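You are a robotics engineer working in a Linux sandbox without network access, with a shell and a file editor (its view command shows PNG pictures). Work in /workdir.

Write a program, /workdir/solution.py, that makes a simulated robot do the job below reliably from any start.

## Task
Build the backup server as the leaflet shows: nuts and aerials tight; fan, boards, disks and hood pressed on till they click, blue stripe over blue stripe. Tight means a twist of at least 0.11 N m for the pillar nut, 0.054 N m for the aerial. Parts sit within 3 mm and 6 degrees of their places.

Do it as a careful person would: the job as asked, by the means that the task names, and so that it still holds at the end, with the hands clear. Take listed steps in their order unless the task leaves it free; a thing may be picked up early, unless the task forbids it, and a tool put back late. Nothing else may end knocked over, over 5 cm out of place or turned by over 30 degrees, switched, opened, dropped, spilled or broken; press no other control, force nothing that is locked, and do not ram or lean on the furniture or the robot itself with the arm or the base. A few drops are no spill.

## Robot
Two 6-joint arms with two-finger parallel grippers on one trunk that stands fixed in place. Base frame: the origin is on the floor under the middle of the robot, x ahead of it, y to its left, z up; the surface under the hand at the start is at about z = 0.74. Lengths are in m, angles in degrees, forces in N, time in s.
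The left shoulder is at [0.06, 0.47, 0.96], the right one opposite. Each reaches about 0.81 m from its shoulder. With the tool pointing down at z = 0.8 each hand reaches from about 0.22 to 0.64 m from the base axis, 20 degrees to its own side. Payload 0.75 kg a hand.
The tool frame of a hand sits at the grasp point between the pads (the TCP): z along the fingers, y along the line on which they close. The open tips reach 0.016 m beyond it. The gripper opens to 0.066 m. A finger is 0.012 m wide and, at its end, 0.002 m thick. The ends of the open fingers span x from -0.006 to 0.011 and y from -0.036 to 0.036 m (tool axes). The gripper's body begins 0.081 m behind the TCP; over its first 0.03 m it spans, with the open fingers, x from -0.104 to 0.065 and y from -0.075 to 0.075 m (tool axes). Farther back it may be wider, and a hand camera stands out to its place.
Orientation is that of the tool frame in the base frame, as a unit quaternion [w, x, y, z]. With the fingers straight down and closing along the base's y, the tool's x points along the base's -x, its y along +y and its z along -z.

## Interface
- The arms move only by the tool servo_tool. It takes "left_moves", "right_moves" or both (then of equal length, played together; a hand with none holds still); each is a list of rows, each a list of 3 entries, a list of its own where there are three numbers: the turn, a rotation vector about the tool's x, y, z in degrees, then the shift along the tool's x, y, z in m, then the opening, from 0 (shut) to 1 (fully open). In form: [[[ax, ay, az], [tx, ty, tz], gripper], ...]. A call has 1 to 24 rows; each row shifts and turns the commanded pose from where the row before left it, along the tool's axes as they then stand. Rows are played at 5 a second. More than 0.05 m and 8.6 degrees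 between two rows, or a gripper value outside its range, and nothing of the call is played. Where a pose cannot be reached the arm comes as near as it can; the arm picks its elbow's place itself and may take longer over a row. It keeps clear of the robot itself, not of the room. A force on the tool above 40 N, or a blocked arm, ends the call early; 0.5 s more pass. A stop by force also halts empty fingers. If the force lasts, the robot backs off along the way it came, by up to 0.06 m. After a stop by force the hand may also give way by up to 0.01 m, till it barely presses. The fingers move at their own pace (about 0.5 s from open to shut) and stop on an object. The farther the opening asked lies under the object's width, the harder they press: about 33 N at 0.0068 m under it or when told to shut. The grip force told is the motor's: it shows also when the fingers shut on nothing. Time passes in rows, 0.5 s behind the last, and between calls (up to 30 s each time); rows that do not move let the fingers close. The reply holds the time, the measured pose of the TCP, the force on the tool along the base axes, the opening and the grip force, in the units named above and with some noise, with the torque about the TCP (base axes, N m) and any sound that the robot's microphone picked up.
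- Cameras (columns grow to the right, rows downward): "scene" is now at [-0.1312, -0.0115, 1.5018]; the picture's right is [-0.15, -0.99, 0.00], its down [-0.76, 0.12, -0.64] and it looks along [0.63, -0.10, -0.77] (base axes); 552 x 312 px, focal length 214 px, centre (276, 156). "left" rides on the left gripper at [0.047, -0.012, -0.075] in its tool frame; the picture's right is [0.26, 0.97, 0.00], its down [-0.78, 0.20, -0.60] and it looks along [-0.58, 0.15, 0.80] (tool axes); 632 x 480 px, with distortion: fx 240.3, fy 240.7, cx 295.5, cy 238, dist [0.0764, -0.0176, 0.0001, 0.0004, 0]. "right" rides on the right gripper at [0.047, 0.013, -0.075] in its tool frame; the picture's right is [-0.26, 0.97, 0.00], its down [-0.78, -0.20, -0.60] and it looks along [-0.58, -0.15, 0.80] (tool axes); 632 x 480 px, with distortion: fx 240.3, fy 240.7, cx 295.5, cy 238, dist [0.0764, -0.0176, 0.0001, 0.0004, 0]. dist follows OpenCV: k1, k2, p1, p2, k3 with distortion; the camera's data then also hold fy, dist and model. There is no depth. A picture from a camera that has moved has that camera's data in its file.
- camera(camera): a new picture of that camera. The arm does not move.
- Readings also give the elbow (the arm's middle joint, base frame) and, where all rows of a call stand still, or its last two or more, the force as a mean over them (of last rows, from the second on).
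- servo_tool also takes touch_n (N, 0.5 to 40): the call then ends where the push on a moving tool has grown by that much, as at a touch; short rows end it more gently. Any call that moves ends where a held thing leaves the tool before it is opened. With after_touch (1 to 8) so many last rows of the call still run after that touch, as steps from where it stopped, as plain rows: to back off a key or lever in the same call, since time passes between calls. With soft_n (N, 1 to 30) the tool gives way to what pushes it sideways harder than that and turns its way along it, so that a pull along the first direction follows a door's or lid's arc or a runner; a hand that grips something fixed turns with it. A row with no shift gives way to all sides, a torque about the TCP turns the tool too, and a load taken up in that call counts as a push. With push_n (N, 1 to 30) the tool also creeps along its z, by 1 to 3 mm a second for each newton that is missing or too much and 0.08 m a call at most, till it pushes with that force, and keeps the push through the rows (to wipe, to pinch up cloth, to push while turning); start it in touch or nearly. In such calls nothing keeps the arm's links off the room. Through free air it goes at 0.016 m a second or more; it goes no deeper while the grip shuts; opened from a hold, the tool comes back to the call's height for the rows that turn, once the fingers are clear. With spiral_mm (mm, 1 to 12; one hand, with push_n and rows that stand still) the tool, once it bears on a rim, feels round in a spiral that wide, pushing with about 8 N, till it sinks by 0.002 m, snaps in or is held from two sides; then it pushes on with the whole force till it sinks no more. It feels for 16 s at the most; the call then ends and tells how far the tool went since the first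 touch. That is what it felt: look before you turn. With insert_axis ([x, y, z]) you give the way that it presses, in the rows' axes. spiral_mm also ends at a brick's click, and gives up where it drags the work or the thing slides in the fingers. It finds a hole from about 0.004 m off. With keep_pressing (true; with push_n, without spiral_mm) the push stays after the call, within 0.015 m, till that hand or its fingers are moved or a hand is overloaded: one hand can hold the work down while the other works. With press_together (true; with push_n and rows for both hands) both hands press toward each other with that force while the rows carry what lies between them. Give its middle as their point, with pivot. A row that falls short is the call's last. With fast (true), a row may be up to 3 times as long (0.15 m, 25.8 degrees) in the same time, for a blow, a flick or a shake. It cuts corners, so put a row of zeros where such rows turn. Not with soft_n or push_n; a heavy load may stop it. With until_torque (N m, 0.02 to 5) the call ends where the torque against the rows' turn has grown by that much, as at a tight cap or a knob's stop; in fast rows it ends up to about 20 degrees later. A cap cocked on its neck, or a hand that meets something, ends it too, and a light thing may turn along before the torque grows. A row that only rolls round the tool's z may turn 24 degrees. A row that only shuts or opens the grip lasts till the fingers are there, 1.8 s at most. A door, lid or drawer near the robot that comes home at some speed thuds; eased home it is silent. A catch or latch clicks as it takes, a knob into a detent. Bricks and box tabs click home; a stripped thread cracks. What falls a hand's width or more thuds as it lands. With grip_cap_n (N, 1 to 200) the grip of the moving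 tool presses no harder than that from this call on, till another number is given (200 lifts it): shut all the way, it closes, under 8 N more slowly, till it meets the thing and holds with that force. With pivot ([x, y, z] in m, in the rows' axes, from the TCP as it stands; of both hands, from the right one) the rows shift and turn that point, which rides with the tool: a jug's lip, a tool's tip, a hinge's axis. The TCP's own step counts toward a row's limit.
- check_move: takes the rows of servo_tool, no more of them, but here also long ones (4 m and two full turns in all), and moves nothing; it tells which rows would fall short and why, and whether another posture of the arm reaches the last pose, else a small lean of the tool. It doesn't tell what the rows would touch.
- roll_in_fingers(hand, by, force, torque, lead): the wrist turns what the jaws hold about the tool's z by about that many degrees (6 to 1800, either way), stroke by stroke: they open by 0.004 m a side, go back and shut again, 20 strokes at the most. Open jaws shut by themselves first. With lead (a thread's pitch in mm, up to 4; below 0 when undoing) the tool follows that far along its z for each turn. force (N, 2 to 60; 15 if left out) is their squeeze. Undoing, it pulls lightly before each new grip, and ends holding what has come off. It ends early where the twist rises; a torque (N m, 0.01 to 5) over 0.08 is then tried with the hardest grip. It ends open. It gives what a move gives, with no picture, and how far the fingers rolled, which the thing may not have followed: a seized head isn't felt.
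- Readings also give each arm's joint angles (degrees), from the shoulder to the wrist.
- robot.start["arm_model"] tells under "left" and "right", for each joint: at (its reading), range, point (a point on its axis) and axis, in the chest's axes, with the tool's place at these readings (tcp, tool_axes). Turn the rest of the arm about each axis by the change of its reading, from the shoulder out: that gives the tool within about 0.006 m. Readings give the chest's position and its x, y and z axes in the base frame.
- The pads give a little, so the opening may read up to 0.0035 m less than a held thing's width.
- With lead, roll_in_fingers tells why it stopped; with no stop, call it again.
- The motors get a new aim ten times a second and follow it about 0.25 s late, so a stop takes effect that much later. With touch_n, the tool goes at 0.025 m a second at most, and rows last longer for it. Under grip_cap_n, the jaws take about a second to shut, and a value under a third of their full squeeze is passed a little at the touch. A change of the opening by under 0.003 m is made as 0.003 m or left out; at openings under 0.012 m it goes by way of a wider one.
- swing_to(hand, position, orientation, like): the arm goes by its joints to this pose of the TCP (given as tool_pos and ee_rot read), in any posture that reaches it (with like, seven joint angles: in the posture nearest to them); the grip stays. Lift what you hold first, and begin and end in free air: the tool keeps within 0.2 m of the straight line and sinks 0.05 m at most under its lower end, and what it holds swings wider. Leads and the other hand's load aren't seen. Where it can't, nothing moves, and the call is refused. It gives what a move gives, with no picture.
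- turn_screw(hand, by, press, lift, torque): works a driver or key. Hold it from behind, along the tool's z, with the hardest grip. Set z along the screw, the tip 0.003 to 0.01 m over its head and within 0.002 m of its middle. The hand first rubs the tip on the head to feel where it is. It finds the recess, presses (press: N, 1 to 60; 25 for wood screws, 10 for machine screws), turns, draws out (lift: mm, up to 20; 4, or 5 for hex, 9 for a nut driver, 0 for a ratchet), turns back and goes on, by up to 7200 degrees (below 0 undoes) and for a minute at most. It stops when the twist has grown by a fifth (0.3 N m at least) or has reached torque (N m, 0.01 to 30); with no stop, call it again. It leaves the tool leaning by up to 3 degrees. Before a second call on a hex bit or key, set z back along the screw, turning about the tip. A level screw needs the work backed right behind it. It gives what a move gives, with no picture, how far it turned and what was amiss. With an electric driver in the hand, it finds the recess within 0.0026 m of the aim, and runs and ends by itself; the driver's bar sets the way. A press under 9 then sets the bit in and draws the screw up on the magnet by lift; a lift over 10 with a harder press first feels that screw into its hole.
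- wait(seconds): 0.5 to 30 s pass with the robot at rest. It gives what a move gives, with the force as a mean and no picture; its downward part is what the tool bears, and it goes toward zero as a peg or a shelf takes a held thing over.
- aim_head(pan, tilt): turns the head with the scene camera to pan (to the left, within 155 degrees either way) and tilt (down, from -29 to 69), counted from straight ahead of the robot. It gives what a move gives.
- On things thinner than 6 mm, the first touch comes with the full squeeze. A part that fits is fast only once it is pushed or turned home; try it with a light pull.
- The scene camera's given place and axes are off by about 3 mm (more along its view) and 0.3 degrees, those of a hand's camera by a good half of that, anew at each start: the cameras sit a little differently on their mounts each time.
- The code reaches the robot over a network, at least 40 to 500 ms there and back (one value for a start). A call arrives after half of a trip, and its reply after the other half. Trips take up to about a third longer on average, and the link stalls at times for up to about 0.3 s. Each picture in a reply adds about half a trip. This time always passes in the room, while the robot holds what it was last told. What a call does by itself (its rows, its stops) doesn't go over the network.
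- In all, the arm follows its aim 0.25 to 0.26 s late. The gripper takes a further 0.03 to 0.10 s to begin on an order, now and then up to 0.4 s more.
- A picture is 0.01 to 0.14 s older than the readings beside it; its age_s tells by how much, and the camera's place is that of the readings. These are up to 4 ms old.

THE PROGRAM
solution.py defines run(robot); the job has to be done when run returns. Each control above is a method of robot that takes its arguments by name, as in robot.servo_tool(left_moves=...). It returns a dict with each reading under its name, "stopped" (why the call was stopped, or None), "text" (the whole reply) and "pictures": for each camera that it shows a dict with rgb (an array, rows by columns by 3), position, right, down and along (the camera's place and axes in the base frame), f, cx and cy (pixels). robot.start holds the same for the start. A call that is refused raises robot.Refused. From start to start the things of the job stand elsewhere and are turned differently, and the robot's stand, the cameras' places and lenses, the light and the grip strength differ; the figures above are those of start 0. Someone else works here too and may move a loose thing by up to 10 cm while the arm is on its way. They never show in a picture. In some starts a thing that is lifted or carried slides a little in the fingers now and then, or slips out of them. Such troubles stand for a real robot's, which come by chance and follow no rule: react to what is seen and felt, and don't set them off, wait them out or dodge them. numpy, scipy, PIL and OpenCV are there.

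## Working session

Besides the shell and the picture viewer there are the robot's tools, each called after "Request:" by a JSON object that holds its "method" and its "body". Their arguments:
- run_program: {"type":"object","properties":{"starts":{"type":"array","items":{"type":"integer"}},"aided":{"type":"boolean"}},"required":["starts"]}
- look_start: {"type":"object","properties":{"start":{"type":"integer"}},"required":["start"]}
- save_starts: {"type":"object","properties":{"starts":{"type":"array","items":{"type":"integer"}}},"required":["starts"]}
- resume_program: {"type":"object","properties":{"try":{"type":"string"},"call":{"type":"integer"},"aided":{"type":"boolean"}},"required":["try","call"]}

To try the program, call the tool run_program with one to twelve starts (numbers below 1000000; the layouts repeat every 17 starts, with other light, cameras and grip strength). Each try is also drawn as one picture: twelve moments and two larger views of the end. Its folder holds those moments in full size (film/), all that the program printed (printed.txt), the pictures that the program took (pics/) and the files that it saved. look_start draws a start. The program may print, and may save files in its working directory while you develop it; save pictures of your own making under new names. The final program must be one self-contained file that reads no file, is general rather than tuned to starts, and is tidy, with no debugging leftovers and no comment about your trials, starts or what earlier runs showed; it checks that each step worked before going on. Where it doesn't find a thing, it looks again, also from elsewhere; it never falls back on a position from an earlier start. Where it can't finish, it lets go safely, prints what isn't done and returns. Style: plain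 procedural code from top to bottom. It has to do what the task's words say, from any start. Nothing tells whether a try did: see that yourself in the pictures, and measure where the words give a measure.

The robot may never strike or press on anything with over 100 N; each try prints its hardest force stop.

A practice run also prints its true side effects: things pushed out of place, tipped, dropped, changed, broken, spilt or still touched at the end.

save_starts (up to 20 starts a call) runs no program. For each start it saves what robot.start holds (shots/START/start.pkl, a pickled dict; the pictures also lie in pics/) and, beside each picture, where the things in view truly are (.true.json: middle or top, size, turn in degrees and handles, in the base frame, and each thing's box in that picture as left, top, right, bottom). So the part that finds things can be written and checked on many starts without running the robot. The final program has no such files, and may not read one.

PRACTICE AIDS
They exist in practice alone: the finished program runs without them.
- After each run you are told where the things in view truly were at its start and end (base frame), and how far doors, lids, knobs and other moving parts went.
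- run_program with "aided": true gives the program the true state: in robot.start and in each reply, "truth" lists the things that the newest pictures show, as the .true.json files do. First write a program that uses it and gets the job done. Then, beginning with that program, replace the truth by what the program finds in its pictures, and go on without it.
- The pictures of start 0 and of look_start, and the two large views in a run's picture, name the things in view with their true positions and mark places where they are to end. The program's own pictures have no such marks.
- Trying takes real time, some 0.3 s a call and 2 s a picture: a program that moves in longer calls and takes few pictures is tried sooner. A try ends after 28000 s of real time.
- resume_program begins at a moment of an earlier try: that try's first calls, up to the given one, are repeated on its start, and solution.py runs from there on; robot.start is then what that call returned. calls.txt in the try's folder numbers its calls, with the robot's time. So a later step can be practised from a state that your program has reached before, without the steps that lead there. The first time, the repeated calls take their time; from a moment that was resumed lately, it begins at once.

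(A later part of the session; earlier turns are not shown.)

```bash
cd /workdir && ls && wc -l src/* && cat src/65_ways.py && cat src/80_job.py
```

```text
allmock.sh
allplan.sh
an1.py
an2.py
an3.py
an4.py
an_d.py
an_mv.py
an_mv2.py
an_mv3.py
an_mv4.py
an_mv5.py
an_mv6.py
an_n.py
an_p.py
ba0.py
base_explore.py
build.py
c3.py
c4.py
c5.py
c6.py
c_case.py
c_case2.py
c_models.py
c_nut.py
c_nut2.py
c_nut3.py
c_parts.py
c_pts.py
c_pts2.py
cal2.py
calib.py
casefits.pkl
ckcam.py
dev.py
ed.py
exp
fing0.py
fing1.py
fitsag.py
full.py
kerr.py
kin.py
lay.py
lg.sh
m.py
mock.py
models_p.py
mont.py
pics
plot.py
pushes.py
rp.py
runs
shots
solution.py
src
src_old
start0
sv.py
t1.py
t10.py
t11.py
t2.py
t3.py
t4.py
t5.py
t6.py
t7.py
t8.py
t9.py
t_plan.py
t_search.py
tf.py
tf2.py
truth_tab.py
v
    80 src/10_geometry.py
    60 src/15_kinematics.py
   125 src/20_shapes.py
   119 src/25_parts.py
   230 src/30_vision.py
   172 src/35_world.py
   198 src/40_arms.py
   115 src/42_room.py
   162 src/45_looking.py
   376 src/47_search.py
   191 src/50_grips.py
    97 src/55_case.py
   159 src/60_handling.py
    93 src/65_ways.py
   272 src/70_fitting.py
    70 src/80_job.py
  2519 total


# ---------------------------------------------------------------- bringing things to where they are needed

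def hop(name, fitting, room=None):
    """Takes a part and, unless that grip serves to fit it, sets it down where a better one is to be had."""
    stance, hand, grip, target = next_hop(name, fitting, room)
    if held_by(hand) != name:
        pick(hand, name, stance, grip)
        rise(hand, 0.03)
        look(hand)
    if target is not None:
        put(hand, target)


def set_down(name):
    hop(name, fitting_costs(name), room_map([name]))


def shifts_of(neighbour, name):
    """The small shifts open to a part's neighbour: what it then costs to take the part, the hand, the grip and the place."""
    here, options = pose_of(neighbour), []
    targets = (frame(p=0.03 * circle(12))[:, None] @ here @ spin(Z, np.array([-10, 0, 10]) * DEG)).reshape(-1, 4, 4)
    targets = targets[footprint_room(neighbour, targets, room_map([neighbour])) > 6 * MM]
    for target in targets:
        costs = grip_costs(neighbour, np.array([here, target])).max(0)
        NODES[neighbour]["pose"] = target
        h, g = np.unravel_index(costs.argmin(), costs.shape)
        options.append((picking_costs(name)[1].min() + 0.2 * costs.min(), HANDS[h], GRIPS[kind_of(neighbour)][g], target))
        NODES[neighbour]["pose"] = here
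    return options


def make_room(name):
    """Where the fingers hardly get at a part, shifts what hems it in."""
    options = [option + (thing,) for thing in ("peg holder", "hood", "fan", "heat sink")
               if thing != name and thing in NODES and NODES[thing]["parent"] is None and thing not in SESSION["origins"]
               and shape_gaps(shape_of(thing), between(thing, name)[None, :3, 3], 0)[0] < 0.08 for option in shifts_of(thing, name)]
    cost, hand, grip, target, thing = min(options, key=lambda option: option[0], default=[np.inf] * 5)
    if cost < picking_costs(name)[1].min() - 0.5:
        pick(hand, thing, pose_of(thing), grip)
        leave(hand, target)


def askew(hand):
    """True if the held part needs a new grip: it has slid between the pads, or the fingertips would touch down before it."""
    name, grip = held_by(hand), ARMS[hand]["grip"]
    off = to_twist(inverse(grip["pads"]) @ grip["pose"] @ NODES[name]["pose"] @ grip["pads"])
    shifts, turns = (2.5 * MM, 4 * DEG) if kind_of(name) in RODS else (6 * MM, 10 * DEG)
    loose = name in ("heat sink", "fan") and abs(off[2]) > shifts
    deep = name == "processor" and apply(between(name, hand), FINGER_BALLS[:, :3])[:, 2].min() < -1.1 * MM
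    return kind_of(name) not in EDGE_ON + LARGE and (abs(off[0]) > shifts or abs(off[4]) > turns or loose or deep)


def fetch(name):
    """Takes a part in a grip that serves to fit it. Gives the hand."""
    for hand in HANDS:
        if held_by(hand) not in (None, name):
            set_down(held_by(hand))
    if picking_costs(name)[1].min() > 1.8:
        make_room(name)
    for _ in range(7):
        hop(name, fitting_costs(name))
        hand = holder_of(name)
        if hand and askew(hand):
            set_down(name)
        elif hand:
            return hand
    raise Trouble("the " + name + " does not come to hand")


def clear_way(path):
    """Moves the parts that lie in the way of the case."""
    beside, now = room_beside(path), room_beside(path[:1])
    held = [name for name in map(held_by, HANDS) if name and name != "hood" and kind_of(name) not in EDGE_ON]
    for name in held + sorted(movable_parts(), key=lambda name: kind_of(name) in RODS):
        gap, start = (footprint_room(name, pose_of(name), room) for room in (beside, now))
        if name in held or gap < min(0.012, start - 0.002):
            hop(name, fitting_costs_at(path[-1], name), np.minimum(beside - 0.008, room_map([name])))


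def bring_case(names, stay_toll=-SLIDE_TOLL):
    """Draws the case to where these parts can be fitted."""
    for _ in range(5):
        path = plan_case_path(names, stay_toll)
        if len(path) > 1:
            clear_way(path)
        while path is not None and len(path) > 1:
            path = draw_case(path)
        if path is not None:
            return
        stay_toll = -SLIDE_TOLL
    raise Trouble("the case does not come along")


# ---------------------------------------------------------------- the job

def step_back():
    """After a step has gone wrong: frees the hands of what is fixed and lifts them clear."""
    for hand in HANDS:
        if held_by(hand) == "case":
            release_case(hand)
        if not held_by(hand) and ARMS[hand]["opening"] == 0:
            set_width(hand, ARMS[hand]["width"] + 0.01)
        if clearance(pose_of(hand), moving_balls(hand), [hand]) < 0.015:
            rise(hand, 0.04)


def build_in(name):
    """Fits one part, trying anew when something goes wrong. True if it is home."""
    names, stuck = list(SEATS)[list(SEATS).index(name):], False
    for attempt in range(10):
        try:
            if attempt:
                step_back()
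            find_strays()
            if attempt and holder_of(name) and kind_of(name) not in EDGE_ON + LARGE:
                ARMS[holder_of(name)]["grip"]["cost"] += 0.3
                set_down(name)
            if stuck:
                bring_case([name] + names, 3)
            elif not in_place(name) and not holder_of(name):
                if name == "processor" or work_costs(pose_of("case")[None], [name])[0] > 2.5:
                    bring_case(names)
            fit(name)
            return True
        except (Trouble, SESSION["robot"].Refused) as trouble:
            print("Setback with the " + name + ":", trouble)
            stuck = isinstance(trouble, OutOfReach) and not stuck
    return False


def lower_and_open(hand):
    """Lets go of a part where it is, as low as it will go."""
    for _ in range(30):
        if clearance(pose_of(hand), moving_balls(hand), [hand]) > 6 * MM:
            glide(hand, raised(hand, ARMS[hand]["joints"], -8 * MM), 2)
    let_go(hand, None)
    rise(hand, 0.05)


def withdraw():
    """Leaves the hands empty and clear of the work."""
    for hand in HANDS:
        for step in (step_back, lambda: held_by(hand) and set_down(held_by(hand)),
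                     lambda: held_by(hand) and lower_and_open(hand), lambda: park(hand)):
            try:
                step()
            except (Trouble, SESSION["robot"].Refused) as trouble:
                print("Setback in withdrawing:", trouble)


def run(robot):
    wake_arms(robot)
    undone = list(SEATS)
    try:
        first_survey()
        while undone and build_in(undone[0]):
            del undone[0]
    except (Trouble, robot.Refused) as trouble:
        print("Cannot begin:", trouble)
    withdraw()
    print("Not done: " + ", ".join(undone) if undone else "The server is built.")
```

```bash
cd /workdir && cat src/50_grips.py && cat src/60_handling.py
```

```text
# ---------------------------------------------------------------- ways to hold the parts

LEANS = (0, -8, 8, -16, 16, -24, 24, -32, 32, -40, 40)


def pinch(point, axis, width, depth, leans=LEANS, cost=0.0, play=5, fits=32, tip=TIP):
    """Grips at a point of a part (mm) that close along an axis and lean about it, the tips `depth` beyond the point.

    With a lean of up to `fits` degrees, a grip also serves to fit the part.
    """
    grips = []
    for lean in leans:
        for side in SIDES:
            along = turn(axis, lean * DEG) @ (X if axis is Z else -Z)
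            pads = frame(np.array([np.cross(side * axis, along), side * axis, along]).T, np.array(point) * MM)
            reach = depth - 4 * abs(np.sin(lean * DEG)) * (fits > 0)
            grips.append(dict(pads=pads, pose=pads @ frame(p=reach * MM * Z - tip), width=width * MM, lean=lean,
                              opening=min(width + 2 * play, 66) * MM, cost=cost, fits=abs(lean) <= fits and axis is not Z))
    return grips


GRIPS = {
    "processor": [grip for axis in (X, Y) for grip in pinch((0, 0, 2.5), axis, 38, 2.2, LEANS[:7])],
    "heat sink": pinch((0, 0, 14), X, 46.2, 8) + pinch((0, 0, 18), X, 46.2, 4, cost=0.3, play=3),
    "fan": [grip for axis in (X, Y) for grip in pinch((0, 0, 7), axis, 46, 4.5)],
    "nut": (pinch((0, 0, 29), Y, 14.8, 5.5, (0,), fits=0, tip=TIP * Z)
            + pinch((0, 0, 28), Y, 14.8, 4, (-38, -44, -52, -67, -82, -97, -112, -127), fits=0)
            + pinch((0, 0, 28), Y, 14.8, 3, (-33, -44, -82, -120, -131), cost=0.3, play=11, fits=0)
            + pinch((0, 0, 28), Y, 14.8, 3, (-60, -82, -104), cost=0.3, play=2.5, fits=0)
            + pinch((0, 0, 14), Y, 9, 3, (-67, -82, -97), cost=0.3, play=4, fits=0)
            + pinch((0, 0, 12), Y, 9, 1, (-37, -52, -112, -127), cost=0.6, play=8, fits=0)
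            + pinch((0, 0, 17), Z, 33.6, 2.5, (0,), cost=0.5, play=4, fits=0)
            + pinch((0, 0, 17), Z, 33.6, 0.5, (-45, -25, 25, 45), cost=0.8, fits=0)),
    "wireless card": pinch((0, 0, 25), Y, 4, 9, play=4),
    "memory": pinch((0, 0, 24), X, 4, 9, play=3.5),
    "disk": pinch((0, 0, 60), X, 10, 10, play=4),
    "hood": [grip for x in (0, -20, 20) for grip in pinch((x, 0, 96), Y, 14, 8, LEANS + (-48, 48), abs(x) / 50, fits=48)],
    "aerial": (pinch((0, 0, 68), Y, 9.3, 8, (0,), fits=0, tip=TIP * Z) + pinch((0, 0, 55), Y, 10, 8, (-20, -30, -40, -50), cost=0.3, fits=50)
               + pinch((0, 0, 55), Y, 10, 2.5, (-45, -68, -92, -115), fits=0)),
    "peg holder": pinch((-80, 0, 7), Y, 50, 3.5),
    "case": (pinch((45, 0, 21.5), X, 15.8, 7, play=4) + pinch((13, 0, 16.5), X, 9.56, 3, cost=0.3)
             + pinch((77, 0, 23.5), X, 15.8, 6, cost=0.7, play=3.5) + pinch((-79, 0, 16.5), X, 9.56, 3, cost=1.5, play=3.5)
             + [grip for y in (-68.6, 68.6) for grip in pinch((0, y, 17.5), Y, 2, 4, cost=1.5, play=4)]
             + pinch((0, 0, 104.7), Y, 14, 8)),
}
WEIGHTS = {"hood": 2.0, "heat sink": 0.5, "disk": 0.8}
# How far over its seat a part has to be held before it goes down (mm).
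HEADROOM = {"hood": 50, "disk": 22}


def spins(count):
    return spin(Z, np.arange(count) * 2 * np.pi / count)


def stances(name):
    """The poses that a part may be taken to have when it is gripped, and what each costs.

    A rod looks the same when it is spun, and a lying one swings into line between the closing pads.
    """
    pose = pose_of(name)
    if kind_of(name) not in RODS or holder_of(name):
        return pose[None], np.zeros(1)
    if abs(pose[2, 2]) > 0.9:
        return pose @ spins(24), np.zeros(24)
    pose = pose @ spin(Z, np.arctan2(pose[2, 1], pose[2, 0]) + np.pi)
    head = shift(*apply(pose, 0.65 * shape_of(name)["high"] * Z))
    roll, skew = np.array([(roll, skew) for roll in (0, -11, 11, -22, 22) for skew in (0, -12, 12, -24, 24, -36, 36)]).T
    return head @ spin(Z, skew * DEG) @ inverse(head) @ pose @ spin(Z, roll * DEG), np.abs(roll) / 40 + np.abs(skew) / 40


def picking_costs(name):
    """The stances of a part where it is now, and the cost of each grip on each."""
    poses, extra = stances(name)
    if holder_of(name):
        return poses, np.array([[[0 if held_by(hand) == name and ARMS[hand]["grip"] is grip else np.inf
                                  for grip in GRIPS[kind_of(name)]] for hand in HANDS]])
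    costs = grip_costs(name, poses) + extra[:, None, None]
    for i, grip in enumerate(GRIPS[kind_of(name)] if kind_of(name) in RODS else ()):
        fingers = np.einsum("sij,bj->sbi", inverse(pose_of(name)) @ poses @ grip["pose"], hand_points(grip["opening"]))
        costs[shape_gaps(shape_of(name), fingers[..., :3], 1).min(1) < 2 * MM, :, i] = np.inf
    return poses, costs


def hand_points(width):
    return hand_balls(width) * (1, 1, 1, 0) + (0, 0, 0, 1)


def seat_of(name):
    """Where a part belongs; where what takes it is not in place yet, where it will belong."""
    base, seat = SEATS[name]
    return (pose_of(base) if base == "case" or in_place(base) else seat_of(base)) @ seat


def seat_turns(name):
    """The turns about its own axis with which a part fits its seat."""
    return spins({"heat sink": 2, "fan": 4, "nut": 24, "aerial": 24}.get(kind_of(name), 1))


def ease(hand, tools):
    """What it costs a hand to work at these poses: more when it leans or is near a limit, and endless beyond."""
    room = joint_room(readings_for(hand, tools))
    give = norm(within_reach(hand, tools)[..., :3, 2] - tools[..., :3, 2]) / DEG
    return np.where(room > 0, 0.9 * (1 - tools[..., 2, 2] ** 2) + 0.4 * np.maximum(1 - room / (12 * DEG), 0) ** 2 + 0.4 * give, np.inf)


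def grip_costs(name, poses, wanted=True, headroom=10):
    """The cost of each grip of each hand on a part at each of these poses; endless where it is not to be had."""
    grips = GRIPS[kind_of(name)]
    tools = poses[:, None] @ np.array([grip["pose"] for grip in grips])
    costs = np.stack([np.maximum(ease(hand, tools), ease(hand, above(tools, headroom * MM))) for hand in HANDS], 1)
    costs += [grip["cost"] for grip in grips] + np.where(wanted, 0, np.inf)
    for i, grip in enumerate(grips):
        balls = hand_balls(grip["opening"])
        live = np.flatnonzero(np.isfinite(costs[:, :, i]).any(1))
        lowest = (tools[live, i, 2, :3] @ balls[:, :3].T - balls[:, 3]).min(1, initial=1) + tools[live, i, 2, 3]
        costs[live[lowest < TABLE_Z - 1.5 * MM], :, i] = np.inf
        live = live[lowest >= TABLE_Z - 1.5 * MM]
        gaps = clearance(tools[live, i], balls, [name], table=False, enough=4 * MM)
        costs[live, :, i] += np.where(gaps > -1 * MM, 0.5 * (1 - gaps / (4 * MM)) ** 2, np.inf)[:, None]
    return costs


def fitting_costs(name):
    kind = kind_of(name)
    return grip_costs(name, seat_of(name) @ seat_turns(name), [grip["fits"] for grip in GRIPS[kind]], HEADROOM.get(kind, 10))


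# ---------------------------------------------------------------- planning a part's way to its seat

def room_map(but, overhang=0.0):
    """For each cell of the table, how far it is from the edges and from all things but these."""
    taken = np.any([covered(name, 0) for name in THINGS if name in NODES and not any(rides_on(name, b) for b in but)], axis=0)
    return np.minimum(SESSION["bare"] + overhang * (SESSION["bare"] > 0),
                      cv2.distanceTransform((~taken).astype(np.uint8), cv2.DIST_L2, 5) * CELL - CELL / 2)


def footprint_room(name, poses, room):
    """The least value of a map of the table under a thing, at each of these poses."""
    shape = shape_of(name)
    steps = [np.linspace(low, high, 2 + int((high - low) / 0.022)) for low, high in zip(shape["low"], shape["high"])]
    steps[2] = steps[2][:1] if poses[..., 2, 2].min() > 0.99 else steps[2]
    least = np.full(poses.shape[:-2], np.inf)
    for point in np.stack(np.meshgrid(*steps), -1).reshape(-1, 3):
        cell = np.clip(np.round((poses[..., :2, :3] @ point + poses[..., :2, 3] - CELLS[0, 0]) / CELL), 0, np.array(room.shape) - 1)
        least = np.minimum(least, room[cell[..., 0].astype(int), cell[..., 1].astype(int)])
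    return least


def resting_places(name, room):
    """Free places for a part, as poses by spot and by turn, and what each costs."""
    rests = [np.eye(4)] + ([LYING["nut"]] if kind_of(name) == "nut" else [])
    spots = CELLS[::4, ::4][room[::4, ::4] > 0.012]
    spots = spots[np.argsort(-np.minimum(footprint_room(name, frame(p=np.c_[spots, 0 * spots[:, 0]])[:, None] @ spins(8), room).max(1), 0.05)
                             + 0.1 * np.abs(spots[:, 1]))]
    chosen = []
    for spot in spots:
        if all(norm(spot - taken) > 0.02 + 0.1 * abs(spot[1]) for taken in chosen) and len(chosen) < 70:
            chosen.append(spot)
    poses = np.array([shift(*spot, TABLE_Z) @ spins(24) @ rest for spot in chosen for rest in rests])
    gaps = footprint_room(name, poses, room)
    return poses, np.where(gaps > 0.008, 1 + 0.5 * np.maximum(1 - gaps / 0.03, 0) ** 2, np.inf)


def next_hop(name, fitting, room=None):
    """The first hop of the best way to the seat: the part's stance, the hand, the grip and where to leave it.

    That last is None where this grip serves to fit the part. With `room` given, the part is left within it in any case.
    """
    grips, fitting = GRIPS[kind_of(name)], fitting.min(0)
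    starts, now = picking_costs(name)
    direct = togo = fitting + (0 if room is None else np.inf)
    if (now + togo).min() > 1.3 and kind_of(name) not in EDGE_ON:
        poses, tolls = resting_places(name, room_map([name]) if room is None else room)
        tolls += norm(poses[..., :2, 3] - pose_of(name)[:2, 3])
        spins_freely = (kind_of(name) in RODS) & (poses[:, :, 2, 2] > 0.9)
        wanted = np.isfinite(tolls).reshape(-1, 1, 1) & ([grip["cost"] == 0 or grip["fits"] for grip in grips] | np.isfinite(now).any((0, 1)))
        costs = grip_costs(name, poses.reshape(-1, 4, 4), wanted).reshape(*tolls.shape, *fitting.shape)
        togo = fitting
        for _ in range(4):
            onward = np.minimum((costs + togo).min((2, 3)), np.inf if room is None else 9)
            onward = np.where(spins_freely, onward.min(1, keepdims=True), onward)
            via = (costs + (onward + tolls)[..., None, None]).reshape(-1, *fitting.shape)
            togo = np.minimum(fitting, via.min(0))
        togo = np.minimum(direct, via.min(0))
    if not np.isfinite((now + togo).min()):
        raise OutOfReach("no grip leads the " + name + " to its seat")
    stance, hand, grip = np.unravel_index((now + togo).argmin(), now.shape)
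    target = None if togo[hand, grip] == direct[hand, grip] else poses.reshape(-1, 4, 4)[via[:, hand, grip].argmin()]
    return starts[stance], HANDS[hand], grips[grip], target


# ---------------------------------------------------------------- taking and leaving

# The case is drawn with most of its weight taken off the table. The waist is soft, so its aim goes ahead.
DRAWING_HEIGHT, WAIST_LEAD = 5 * MM, 4 * DEG


def reach_for(hand, pose, pivot=np.zeros(3)):
    joints = readings_for(hand, pose, pivot)
    if joint_room(joints) < -4 * DEG:
        raise OutOfReach("a place is beyond the " + hand + " hand's reach")
    return joints


def holding(hand, pose):
    """The joint readings at which the held part has this pose."""
    in_hand = NODES[held_by(hand)]["pose"]
    return reach_for(hand, pose @ inverse(in_hand), in_hand[:3, 3])


def close_on(hand, name, grip):
    """Shuts the fingers, and breaks off if what they meet is not as wide as this grip should be."""
    set_width(hand, 0)
    if not max(0.2 * grip["width"], grip["width"] - 4.5 * MM) < ARMS[hand]["width"] < grip["width"] + 2.5 * MM:
        set_width(hand, max(grip["opening"], ARMS[hand]["width"] + 6 * MM))
        grip["cost"] += 0.3
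        SESSION["misses"].append((name, pose_of(name)[:3, 3]))
        lose(name)


def roomy_opening(name, tool, grip):
    """The opening that keeps the fingers farthest from both the thing and its neighbours."""
    if name == "case" or abs(tool[2, 1]) > 0.05:
        return grip["opening"]
    widths = np.minimum(grip["opening"] + np.arange(0, 11, 2) * MM, FULL_WIDTH)
    return max(widths, key=lambda width: min(clearance(above(tool, 2 * MM), hand_balls(width), [name], table=False), (width - grip["width"]) / 2))


def height_to_clear(name, tool, width):
    """How far the hand must be over its grip to be clear of everything, should it stray sideways."""
    heights = np.arange(15, 46, 3) * MM
    strays = frame(p=heights[:, None, None] * Z + 6 * MM * circle(6))
    clear = clearance(strays @ tool, hand_balls(width), table=False).min(1) > 5 * MM
    return heights[clear.argmax() if clear.any() else -1]


def pick(hand, name, stance, grip):
    """Closes the hand on a thing."""
    offset = inverse(pose_of(name)) @ stance
    tool = offset @ grip["pose"]
    opening = roomy_opening(name, pose_of(name) @ tool, grip)
    height = height_to_clear(name, pose_of(name) @ tool, opening)
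    park(other(hand))
    set_width(hand, opening)
    travel(hand, raised(hand, reach_for(hand, pose_of(name) @ tool), height + 0.025))
    loosen(root_of(name), creep(0.5, 0.3))
    look_round(look(hand, name), root_of(name))
    move(hand, [raised(hand, reach_for(hand, pose_of(name) @ tool), height)], 8 * MM)
    look(hand, name)
    goal = reach_for(hand, pose_of(name) @ tool)
    settle(hand, raised(hand, goal, height), 2.5 * MM)
    move(hand, [goal], 6 * MM, free=False)
    if norm(jacobian(hand, goal)[:3] @ (goal - ARMS[hand]["joints"])) > 7 * MM:
        raise Trouble("the fingers do not get round the " + name)
    settle(hand, goal, 0.9 * MM if kind_of(name) in RODS else 1.3 * MM)
    close_on(hand, name, grip)
    SESSION["origins"][name] = dict(NODES[name])
    reframe(name, offset)
    attach(name, hand)
    loosen(name, spread_about(grip["pads"], (0.7, 1.5, 0.7), (2, 0.8 if stance[2, 2] > 0.99 else 2, 2)))
    insist(hand, name, inverse(grip["pose"]), spread_about(grip["pads"], (30, 0.15, 30), (0.5, 60, 0.5)))
    ARMS[hand].update(grip=grip, load=WEIGHTS.get(kind_of(name), 0.0))
    SESSION["dim"].discard(name)


def on_table(name, shifts):
    """Takes in that a thing stands flat on the table."""
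    pose = pose_of(name)
    insist(None, name, flat(pose[0, 3], pose[1, 3], heading(pose)), spread((300, 300, shifts), (0.1, 0.1, 300)))


def let_go(hand, parent):
    """Opens the hand and leaves the part with this parent."""
    relax(hand)
    attach(held_by(hand), parent)
    ARMS[hand]["load"] = 0.0
    set_width(hand, ARMS[hand]["grip"]["opening"])


def leave(hand, target):
    """Takes the held thing straight to this place on the table and lets it go there."""
    name, goal = held_by(hand), holding(hand, above(target, 4 * MM))
    move(hand, [goal], 6 * MM)
    settle(hand, goal, 1.5 * MM)
    glide(hand, holding(hand, above(target, -2 * MM)), 6)
    let_go(hand, None)
    loosen(name, spread(1.5, 3))
    if target[2, 2] > 0.99:
        on_table(name, 0.3)
    rise(hand, 0.04)
    look(hand, name)


def put(hand, target):
    travel(hand, raised(hand, holding(hand, target), 0.03))
    look_round(look(hand))
    leave(hand, target)


def square_up(hand):
    """Presses the lower edge of the held card on the table. That sets it level and tells how far it has slid."""
    name = held_by(hand)
    poses, tolls = (v.reshape(-1, *v.shape[2:]) for v in resting_places(name, room_map([name])))
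    costs = grip_costs(name, poses, [grip is ARMS[hand]["grip"] for grip in GRIPS[kind_of(name)]])[:, HANDS.index(hand)].min(1)
    target = poses[(costs + tolls + norm(poses[:, :2, 3] - pose_of(name)[:2, 3])).argmin()]
    travel(hand, raised(hand, holding(hand, target), 0.025))
    for height in np.arange(15, -6, -5) * MM:
        if pose_of(name)[2, 3] - TABLE_Z < height + 8 * MM or height > 14 * MM:
            glide(hand, holding(hand, above(target, height)), 3)
    for force in (12, 20, 2):
        glide(hand, holding(hand, above(target, pose_of(name)[2, 3] - TABLE_Z)), 2, force)
    loosen(name, spread((0.1, 0.1, 10), 0.1))
    insist(None, name, above(pose_of(name), TABLE_Z - pose_of(name)[2, 3]), spread((300, 300, 0.3), 300))


def release_case(hand):
    """Lets the case down where it is."""
    pose = pose_of("case")
    ARMS[hand]["load"] = 0.0
    glide(hand, readings_for(hand, flat(pose[0, 3], pose[1, 3], heading(pose)) @ ARMS[hand]["grip"]["pose"]), 6)
    let_go(hand, None)
    loosen("case", spread(3.0, 2.5))
    on_table("case", 0.2)
    rise(hand, 0.05)
    look(hand, "case")


def draw_case(path):
    """Draws the case along these poses, as far as one hold allows. Gives the rest of the path."""
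    gain = np.arange(len(path))[:, None, None] - 8 * np.maximum.accumulate(case_grip_costs(path), 0)
    if not np.isfinite(gain[1:].max()):
        raise Trouble("the case is out of reach")
    last, h, g = np.unravel_index(gain[1:].argmax(), gain[1:].shape)
    hand, grip, ahead = HANDS[h], GRIPS["case"][g], np.zeros(6)
    pick(hand, "case", pose_of("case"), grip)
    ARMS[hand]["load"] = 5.0 if abs(grip["pads"][:2, 3]).max() < 0.05 else 3.0
    for step in list(range(3, last - 1, 5)) + [last + 1] * 2:
        goal = readings_for(hand, above(path[step], DRAWING_HEIGHT) @ grip["pose"])
        glide(hand, goal + ahead, 8)
        loosen("case", spread_about(grip["pads"], 1.5, 2.5))
        look(hand, "case")
        ahead[0] = np.clip(ahead[0] + 0.7 * (goal - ARMS[hand]["joints"])[0], -WAIST_LEAD, WAIST_LEAD)
        if norm(path[step][:3, 3] - pose_of("case")[:3, 3]) > 0.05:
            grip["cost"] += 0.3
            release_case(hand)
            return None
    release_case(hand)
    return path[last + 1:]
```

```bash
cd /workdir && cat src/70_fitting.py && cat mock.py
```

```text
# ---------------------------------------------------------------- fitting a held part

# How far over its seat a part first meets what guides it (mm), the parts that click home, and the twists that are tight.
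ENTRIES = {"processor": 3.5, "heat sink": 11, "nut": 6.8, "fan": 3.6, "wireless card": 7.1, "memory": 7.1, "disk": 17.1,
           "hood": 12.6, "aerial": 6.8}
# How far over its seat a part may still be when it rests on its catch (mm).
CATCHES = {"disk": 2.8, "hood": 5}
CLICKING = ("fan", "wireless card", "memory", "disk", "hood")
TIGHT = {"nut": 0.11, "aerial": 0.054}
STROKE = 155 * DEG


def choose_seat(hand, name):
    """Of the turns with which the held part fits its seat, the easiest for this hand, in the frame of what takes it."""
    base, seat = SEATS[name]
    seats = seat @ seat_turns(name)
    costs = grip_costs(name, pose_of(base) @ seats, [grip is ARMS[hand]["grip"] for grip in GRIPS[kind_of(name)]])
    costs = costs[:, HANDS.index(hand)].min(1)
    if kind_of(name) in RODS:
        costs += 0.3 * readings_for(hand, pose_of(base) @ seats @ ARMS[hand]["grip"]["pose"])[:, 5]
    return seats[costs.argmin()]


def off_seat(name, seat):
    """The twist from a part's seat to the part."""
    return to_twist(inverse(seat) @ between(SEATS[name][0], name))


def over(hand, seat, height):
    """The joint readings at which the held part is this high over its seat."""
    return holding(hand, pose_of(SEATS[held_by(hand)][0]) @ seat @ shift(z=height))


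def side_view(hand):
    """The joint readings at which the other hand's camera best sees the held part from the side, or None."""
    name, watcher = held_by(hand), other(hand)
    points = apply(pose_of(name), balls_of(name)[:, :3])
    points = points[points[:, 2] < points[:, 2].min() + 0.035]
    eyes = np.array([frame(p=points.mean(0)) @ bearing @ spin(Y, dip * DEG) @ shift(z=-distance) @ twirl @ spin(X, -20 * DEG)
                     for bearing in spins(18) for dip in (118, 130) for distance in (0.2, 0.25, 0.3) for twirl in spins(8)])
    tools = eyes @ inverse(MOUNTS[watcher])
    joints, balls = readings_for(watcher, tools), hand_balls(FULL_WIDTH)
    holder = apply(pose_of(hand), hand_balls(ARMS[hand]["width"])[:, :3])
    aside = (tools[:, 1, 3] - pose_of(hand)[1, 3]) * np.sign(SHOULDERS[watcher][1])
    best, most = None, 0
    for i in np.flatnonzero((joint_room(joints) > 6 * DEG) & (aside > 0.05) & (tools[:, 2, 2] < -0.25)):
        gap = norm(apply(tools[i], balls[::3, None, :3]) - holder[::3]).min()
        if gap > 0.06 and clearance(tools[i], balls, [watcher]) > 0.02:
            eye = inverse(eyes[i])
            seen = apply(eye, points)
            bodies = [(shape, eye @ pose) for shape, pose in bodies_before(watcher, name)]
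            clear = (cast(seen / seen[:, 2:], bodies, eye[:3, 2])[0] > seen[:, 2]).mean()
            worth = clear * (0.4 + abs(eyes[i, :3, 2] @ pose_of(hand)[:3, 1])) * (2 - tools[i, 2, 2]) / norm(seen.mean(0))
            best, most = (joints[i], worth) if worth > most else (best, most)
    return best


def watch(hand):
    """Learns from the other hand's camera how the held part stands to its seat."""
    name, watcher, joints = held_by(hand), other(hand), side_view(hand)
    if joints is not None:
        set_width(watcher, FULL_WIDTH)
        travel(watcher, joints)
        view = look(watcher, SEATS[name][0])
        any(notice(view, name, slip(hand, *far)) for far in ([(1.5, 2)] if name == "hood" else [(3, 5), (5, 14)]))
        park(watcher)


def line_up(hand, seat, height, watched):
    """Holds the part this high over its seat, going by pictures that show both. The hood hides its seat from its own hand."""
    name = held_by(hand)
    bases = [] if name == "hood" else [SEATS[name][0]]
    travel(hand, raised(hand, over(hand, seat, height), 0.03))
    loosen("case", creep(0.5, 0.3))
    look(hand, *bases)
    if watched or name == "hood":
        watch(hand)
    move(hand, [over(hand, seat, height + 3 * MM)], 6 * MM, free=kind_of(name) not in EDGE_ON)
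    look(hand, *bases)
    settle(hand, over(hand, seat, height), 1.0 * MM)


def push_down(hand, seat, height, force, rows=3):
    """Brings the held part to this height over its seat, pushing straight down with this force. Gives where it got to."""
    glide(hand, over(hand, seat, min(height, off_seat(held_by(hand), seat)[2] - 1 * MM)), rows, force)
    return off_seat(held_by(hand), seat)


def tipped(name, seat):
    """True if a card has gone aside as it does when one corner is caught and it turns between the pads."""
    return kind_of(name) in EDGE_ON and norm(off_seat(name, seat)[:2]) > 4 * MM


def follow_down(hand, seat):
    """Lets a part that has found its guide slide down it. True if it comes near its seat."""
    name = held_by(hand)
    near, height = CATCHES.get(kind_of(name), 3.8) * MM, off_seat(name, seat)[2]
    for force in (3, 3, 3, 5, 8):
        if height > near - 1 * MM and not clicked():
            before, height = height, push_down(hand, seat, max(height - 5 * MM, 0), force)[2]
            if not clicked() and (height > max(before - 1.5 * MM, near + 2.5 * MM) or tipped(name, seat)):
                return False
    return height < near or clicked()


def stud_height(hand, seat):
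    """Sets the held rod on its stud, well off the middle. Gives how high over its seat that is."""
    entry = ENTRIES[kind_of(held_by(hand))] * MM
    top = max(entry, push_down(hand, seat @ shift(y=3.7 * MM), entry - 1.5 * MM, 2, 5)[2])
    glide(hand, over(hand, seat, top + 2.5 * MM), 4)
    return top


def trial_shift(hand, attempt):
    """How far from its seat a part is tried next: a card to and fro along its slot, anything else in a spiral."""
    if kind_of(held_by(hand)) in EDGE_ON:
        return np.cross(ARMS[hand]["grip"]["pads"][:3, 1], Z) * (-1) ** attempt * (1.5 + 0.2 * attempt) * MM
    return turn(Z, 2.4 * attempt) @ X * (0.5 + 0.25 * attempt) * MM


def enter(hand, seat, again):
    """Touches the part down lightly, each time a little elsewhere, till it goes in. Gives the seat as it was felt."""
    name = held_by(hand)
    kind, entry, correction = kind_of(name), ENTRIES[kind_of(name)] * MM, np.zeros(6)
    SESSION["heard"], is_rod = "", kind in RODS
    for first in range(0, 12, 3):
        line_up(hand, seat, entry + (5 if is_rod else 3) * MM, kind in EDGE_ON and (first > 0 or again))
        top = stud_height(hand, seat) if is_rod else entry
        for attempt in range(first, first + 3):
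            aim = seat @ shift(*trial_shift(hand, attempt) * (attempt > first))
            off = push_down(hand, aim @ from_twist(correction), top - 3.5 * MM, 2 * (entry < 10 * MM), 5) + correction
            felt, aside = aim @ shift(*off[:2], top - entry), norm(off_seat(name, seat)[:2])
            if is_rod and off[2] < top - 2 * MM and aside < 4 * MM:
                return felt
            if not is_rod and off[2] < top - 1.3 * MM and (name != "fan" or aside < 2 * MM) and follow_down(hand, felt):
                return felt
            correction -= 0.4 * np.clip(off, -3 * MM, 3 * MM) * (1, 1, 0, 0, 0, 0)
            top, turned = max(top, off[2]) if is_rod else top, tipped(name, felt) or off_seat(name, seat)[2] < top - 7 * MM
            glide(hand, over(hand, seat, max(top, off[2]) + 2.5 * MM), 4)
            if turned:
                break
        if kind in EDGE_ON:
            square_up(hand)
    raise Trouble("the " + name + " does not go in")


def clicked():
    return "snap" in SESSION["heard"] or "click" in SESSION["heard"]


def stands_proud(name, seat):
    """True if a part lies beside its seat or has a corner up."""
    points = balls_of(name)[:, :3]
    gaps = apply(inverse(seat) @ between(SEATS[name][0], name), points) - points
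    return gaps[:, 2].max() > 1.2 * MM or norm(gaps[:, :2]).max() > 3.5 * MM


def press_home(hand, seat, felt):
    """Pushes the held part home and lets it go."""
    name = held_by(hand)
    base, clicks = SEATS[name][0], kind_of(name) in CLICKING
    for force in (9, 14, 19, 24, 29, 33) if clicks else (5,):
        if not clicked() and not tipped(name, felt):
            push_down(hand, felt, 0, force)
    if not (clicked() if clicks else off_seat(name, felt)[2] < 2.5 * MM):
        if kind_of(name) in EDGE_ON:
            square_up(hand)
        raise Trouble("the " + name + " does not go home")
    let_go(hand, base)
    note(name, base, seat, spread(0.3, 0.3))
    rise(hand, 0.03)
    view = look(hand, base)
    if not clicks and notice(view, name, spread(1.5, 2)) and stands_proud(name, seat):
        attach(name, None)
        raise Trouble("the " + name + " is off its seat")
    note(name, base, seat, spread(0.3, 0.3))


def twist_on(hand):
    """The torque against a roll to the right, as the motors tell it."""
    return -ARMS[hand]["torque"] @ pose_of(hand)[:3, 2]


def lasting_twist(hand, idle, least):
    """Rolls on in small steps while the twist beyond `idle` stays over `least`. Gives the twists that it read."""
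    twists = [twist_on(hand)]
    while len(twists) < 10 and np.mean(twists) - idle > least:
        roll(hand, ARMS[hand]["aim"][5] + 2.5 * DEG)
        twists.append(twist_on(hand))
    return twists


def take_again(hand, name):
    """Opens the hand, turns it back and closes it on a rod that stands on its stud. Gives the wrist's own friction."""
    grip = ARMS[hand]["grip"]
    roll(hand, -STROKE, grip["opening"])
    friction = -twist_on(hand)
    loosen(root_of(name), creep(1, 1))
    look(hand, SEATS[name][0])
    goals = readings_for(hand, pose_of(name) @ spins(72) @ grip["pose"] @ shift(-0.7 * MM))
    settle(hand, goals[np.abs(goals[:, 5] + STROKE).argmin()], 1.0 * MM)
    close_on(hand, name, grip)
    relax(hand)
    return friction


def screw_home(hand):
    """Turns a rod down its thread, stroke by stroke, till the pads slip on it with a twist that is tight."""
    name = held_by(hand)
    (base, seat), tight, idle = SEATS[name], TIGHT[kind_of(name)], [0.05] * 3
    relax(hand)
    note(name, base, seat @ shift(z=1.5 * MM), spread(0.1, 0.1))
    for _ in range(16):
        idle.append(take_again(hand, name))
        for end in np.linspace(-STROKE, STROKE - 20 * DEG, 5)[1:]:
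            roll(hand, end)
            twists = lasting_twist(hand, np.mean(idle), 0.5 * tight + 0.01)
            if len(twists) == 10:
                break
            idle += twists
        if len(twists) == 10 and np.mean(twists[1:]) - np.mean(idle) > tight:
            relax(hand)
            set_width(hand, ARMS[hand]["grip"]["opening"])
            note(name, base, seat, spread(0.1, 0.1))
            rise(hand, 0.04)
            return
    raise Trouble("the " + name + " does not get tight")


def take_in_place(name):
    """Grips a part that is on its seat but not yet fast; a rod is gripped along its axis. Gives the hand."""
    poses, grips = stances(name)[0], GRIPS[kind_of(name)]
    costs = grip_costs(name, poses, [grip["fits"] and not (kind_of(name) in RODS and grip["lean"]) for grip in grips])
    if not np.isfinite(costs.min()):
        raise OutOfReach("the " + name + " is out of reach")
    stance, h, g = np.unravel_index(costs.argmin(), costs.shape)
    pick(HANDS[h], name, poses[stance], grips[g])
    return HANDS[h]


def start_thread(hand, seat):
    """Gives a rod on its stud the first turns. A leaning hand cannot turn it, and leaves it there."""
    name = held_by(hand)
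    if push_down(hand, seat, ENTRIES[kind_of(name)] * MM / 2, 0)[2] > (ENTRIES[kind_of(name)] - 0.5) * MM:
        raise Trouble("the " + name + " does not stay on its stud")
    if not ARMS[hand]["grip"]["lean"]:
        roll(hand, STROKE)
        return
    let_go(hand, SEATS[name][0])
    note(name, SEATS[name][0], SEATS[name][1] @ shift(z=2 * MM), spread(0.3, 0.3))
    rise(hand, 0.05)


def fit(name):
    """Brings a part to its seat and makes it fast there."""
    if not in_place(name):
        again = bool(holder_of(name))
        hand = fetch(name)
        seat = choose_seat(hand, name)
        felt = enter(hand, seat, again)
        if kind_of(name) in RODS:
            start_thread(hand, felt)
    if in_place(name):
        SESSION["heard"], seat = "", between(SEATS[name][0], name)
        felt = seat
        hand = take_in_place(name)
    if kind_of(name) in RODS:
        screw_home(hand)
    else:
        press_home(hand, seat, felt)
exec(open('/workdir/dev.py').read())
for _f in sorted(glob.glob('/workdir/src/[4-9]*.py')): exec(compile(open(_f).read(),_f,'exec'))
import time, copy
exec(open('t_plan.py').read().split("def picture")[1].split("def simulate")[0].join(["def picture",""]))
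GRIP0={k:[g['cost'] for g in v] for k,v in GRIPS.items()}
ST={}
def lead(h,j,w): return np.zeros(6)
def yielding(h,j,w): ST['force']=-w[2]; return np.zeros(6)
def hold_still(h): pass
def aim_anew(h,a): ST['calls']+=1
def ctx():
    import inspect
    return '/'.join(f.function for f in inspect.stack()[2:7][::-1] if f.function not in('send','move','glide','g'))
def play(hand,rows,aim):
    ST['calls']+=(len(rows)+23)//24; ST['rows']+=len(rows); a=ARMS[hand]; T=tool_pose(hand,a['aim']); P=[]
    for r in rows: T=T@from_twist(np.r_[r[1],np.array(r[0])*DEG]); P.append(T)
    Q=joints_for(hand,np.array(P)); Q[:,5]=np.clip(Q[:,5],-3.2,3.2); room=joint_room(Q).min()
    if room<-3*DEG: ST['warn'].append('limit %.0f j%d %s %s'%(room/DEG,np.minimum(Q-JOINT_LOW,JOINT_HIGH-Q).min(0).argmin()+1,ST['name'],ctx()))
    if a['opening']>0: a['width']=a['opening']*FULL_WIDTH
    c=ctx(); free=any(w in c for w in('travel','park'))
    gap=clearance(true_poses(hand,Q),moving_balls(hand) if free else hand_balls(a['width']),[hand]+([ST.get('pick')] if a['opening']==0 and not held_by(hand) else []))
    if gap.min()<-1.5*MM and not(free and gap[0]<0): ST['warn'].append('gap %.1f %s %s'%(gap.min()/MM,ST['name'],c))
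    a['aim']=aim; a['joints']=aim.copy(); stand_at(hand,a['joints'])
    if ST.pop('force',0)>13: SESSION['heard']='snap'
def close_on(h,n,g): ST['pick']=n; ARMS[h]['width']=g['width']-1.2*MM; set_width(h,0); ST['grips']+=1
def look(h,*n): ST['calls']+=1; ST['looks']+=1
def look_round(*a): pass
def notice(*a,**k): return None
def twist_on(h): return 0.06*np.sign(ARMS[h]['joints'][5]+2.6) if ST['grips']<8 else 0.25*np.sign(ARMS[h]['joints'][5]+2.6)*(ARMS[h]['opening']==0)
def first_survey(): pass
def wake_arms(r): pass
def print(*a,**k): ST['out'].append('{'+' '.join(map(str,a))+'}')
_pick,_put,_slide,_fit,_enter=pick,put,draw_case,fit,enter
def pick(h,n,s,g):
    ST['out'].append('%s:%s%d%s'%(n[:4],h[0],g['lean'],'@%d'%(g['pads'][0,3]*1000) if n=='case' else '')); _pick(h,n,s,g)
def put(h,T): ST['ex'].append((held_by(h),T,(255,0,255))); ST['out'].append('v'); _put(h,T)
def draw_case(p):
    r=_slide(p); T=pose_of('case'); ST['ex'].append(('case',T,(0,160,0))); ST['out'].append('->%.2f,%.2f,%d'%(*T[:2,3],heading(T)/DEG)); return r
_mr=make_room
def make_room(n): ST['out'].append('ROOM%.1f'%picking_costs(n)[1].min()); _mr(n); ST['out'].append('>%.1f'%picking_costs(n)[1].min())
def fit(n): ST['name']=n; _fit(n)
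def enter(h,s,*a):
    ST['grips']=0; r=_enter(h,s,*a)
    if WATCH and kind_of(held_by(h)) in EDGE_ON: square_up(h); line_up(h,s,0.02,True)
    return r
_side=side_view
def side_view(h):
    r=_side(h)
    if r is None: ST['out'].append('NOWATCH')
    return r
WATCH=os.environ.get('WATCH')
class R: Refused=KeyboardInterrupt
def loadw(s):
    n,d,S=pickle.load(open(f'/tmp/world{s}.pkl','rb')); NODES.clear(); NODES.update(n); DOUBT[:]=d; SESSION.update(S,robot=R,heard='',astray=set(),dim=set(),origins={},misses=[])
    for k,v in GRIPS.items():
        for g,c in zip(v,GRIP0[k]): g['cost']=c
    for h in HANDS:
        q=joints_for(h,frame(DOWN,(0.28,SHOULDERS[h][1],1.04))); ARMS[h]=dict(opening=1.0,load=0.0,slack=np.zeros((2,6)),drift=np.zeros(6),joints=q,aim=q,width=0.066); stand_at(h,q)
def simulate(s):
    loadw(s); base=pickle.dumps(NODES); ST.update(calls=0,rows=0,looks=0,warn=[],out=[],ex=[],name='',grips=0); t0=time.time()
    run(R)
    sys.stdout.write('%d %s | calls %d rows %d est %.0fs cpu %.0f\n'%(s,' '.join(ST['out']).replace('wire:l0 memo:l0 memo:l0 disk:l0 disk:l0','cards').replace('{The server is built.}','OK'),ST['calls'],ST['rows'],ST['calls']*0.8+ST['rows']*0.2,time.time()-t0))
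    for w in list(dict.fromkeys(ST['warn']))[:6]: sys.stdout.write('      '+w+'\n')
    sys.stdout.flush(); NODES.clear(); NODES.update(pickle.loads(base)); return picture(ST['ex'],str(s))
if __name__=='__main__':
    for s in map(int,sys.argv[1:]): cv2.imwrite(f'/tmp/plan{s}.png',simulate(s))
```

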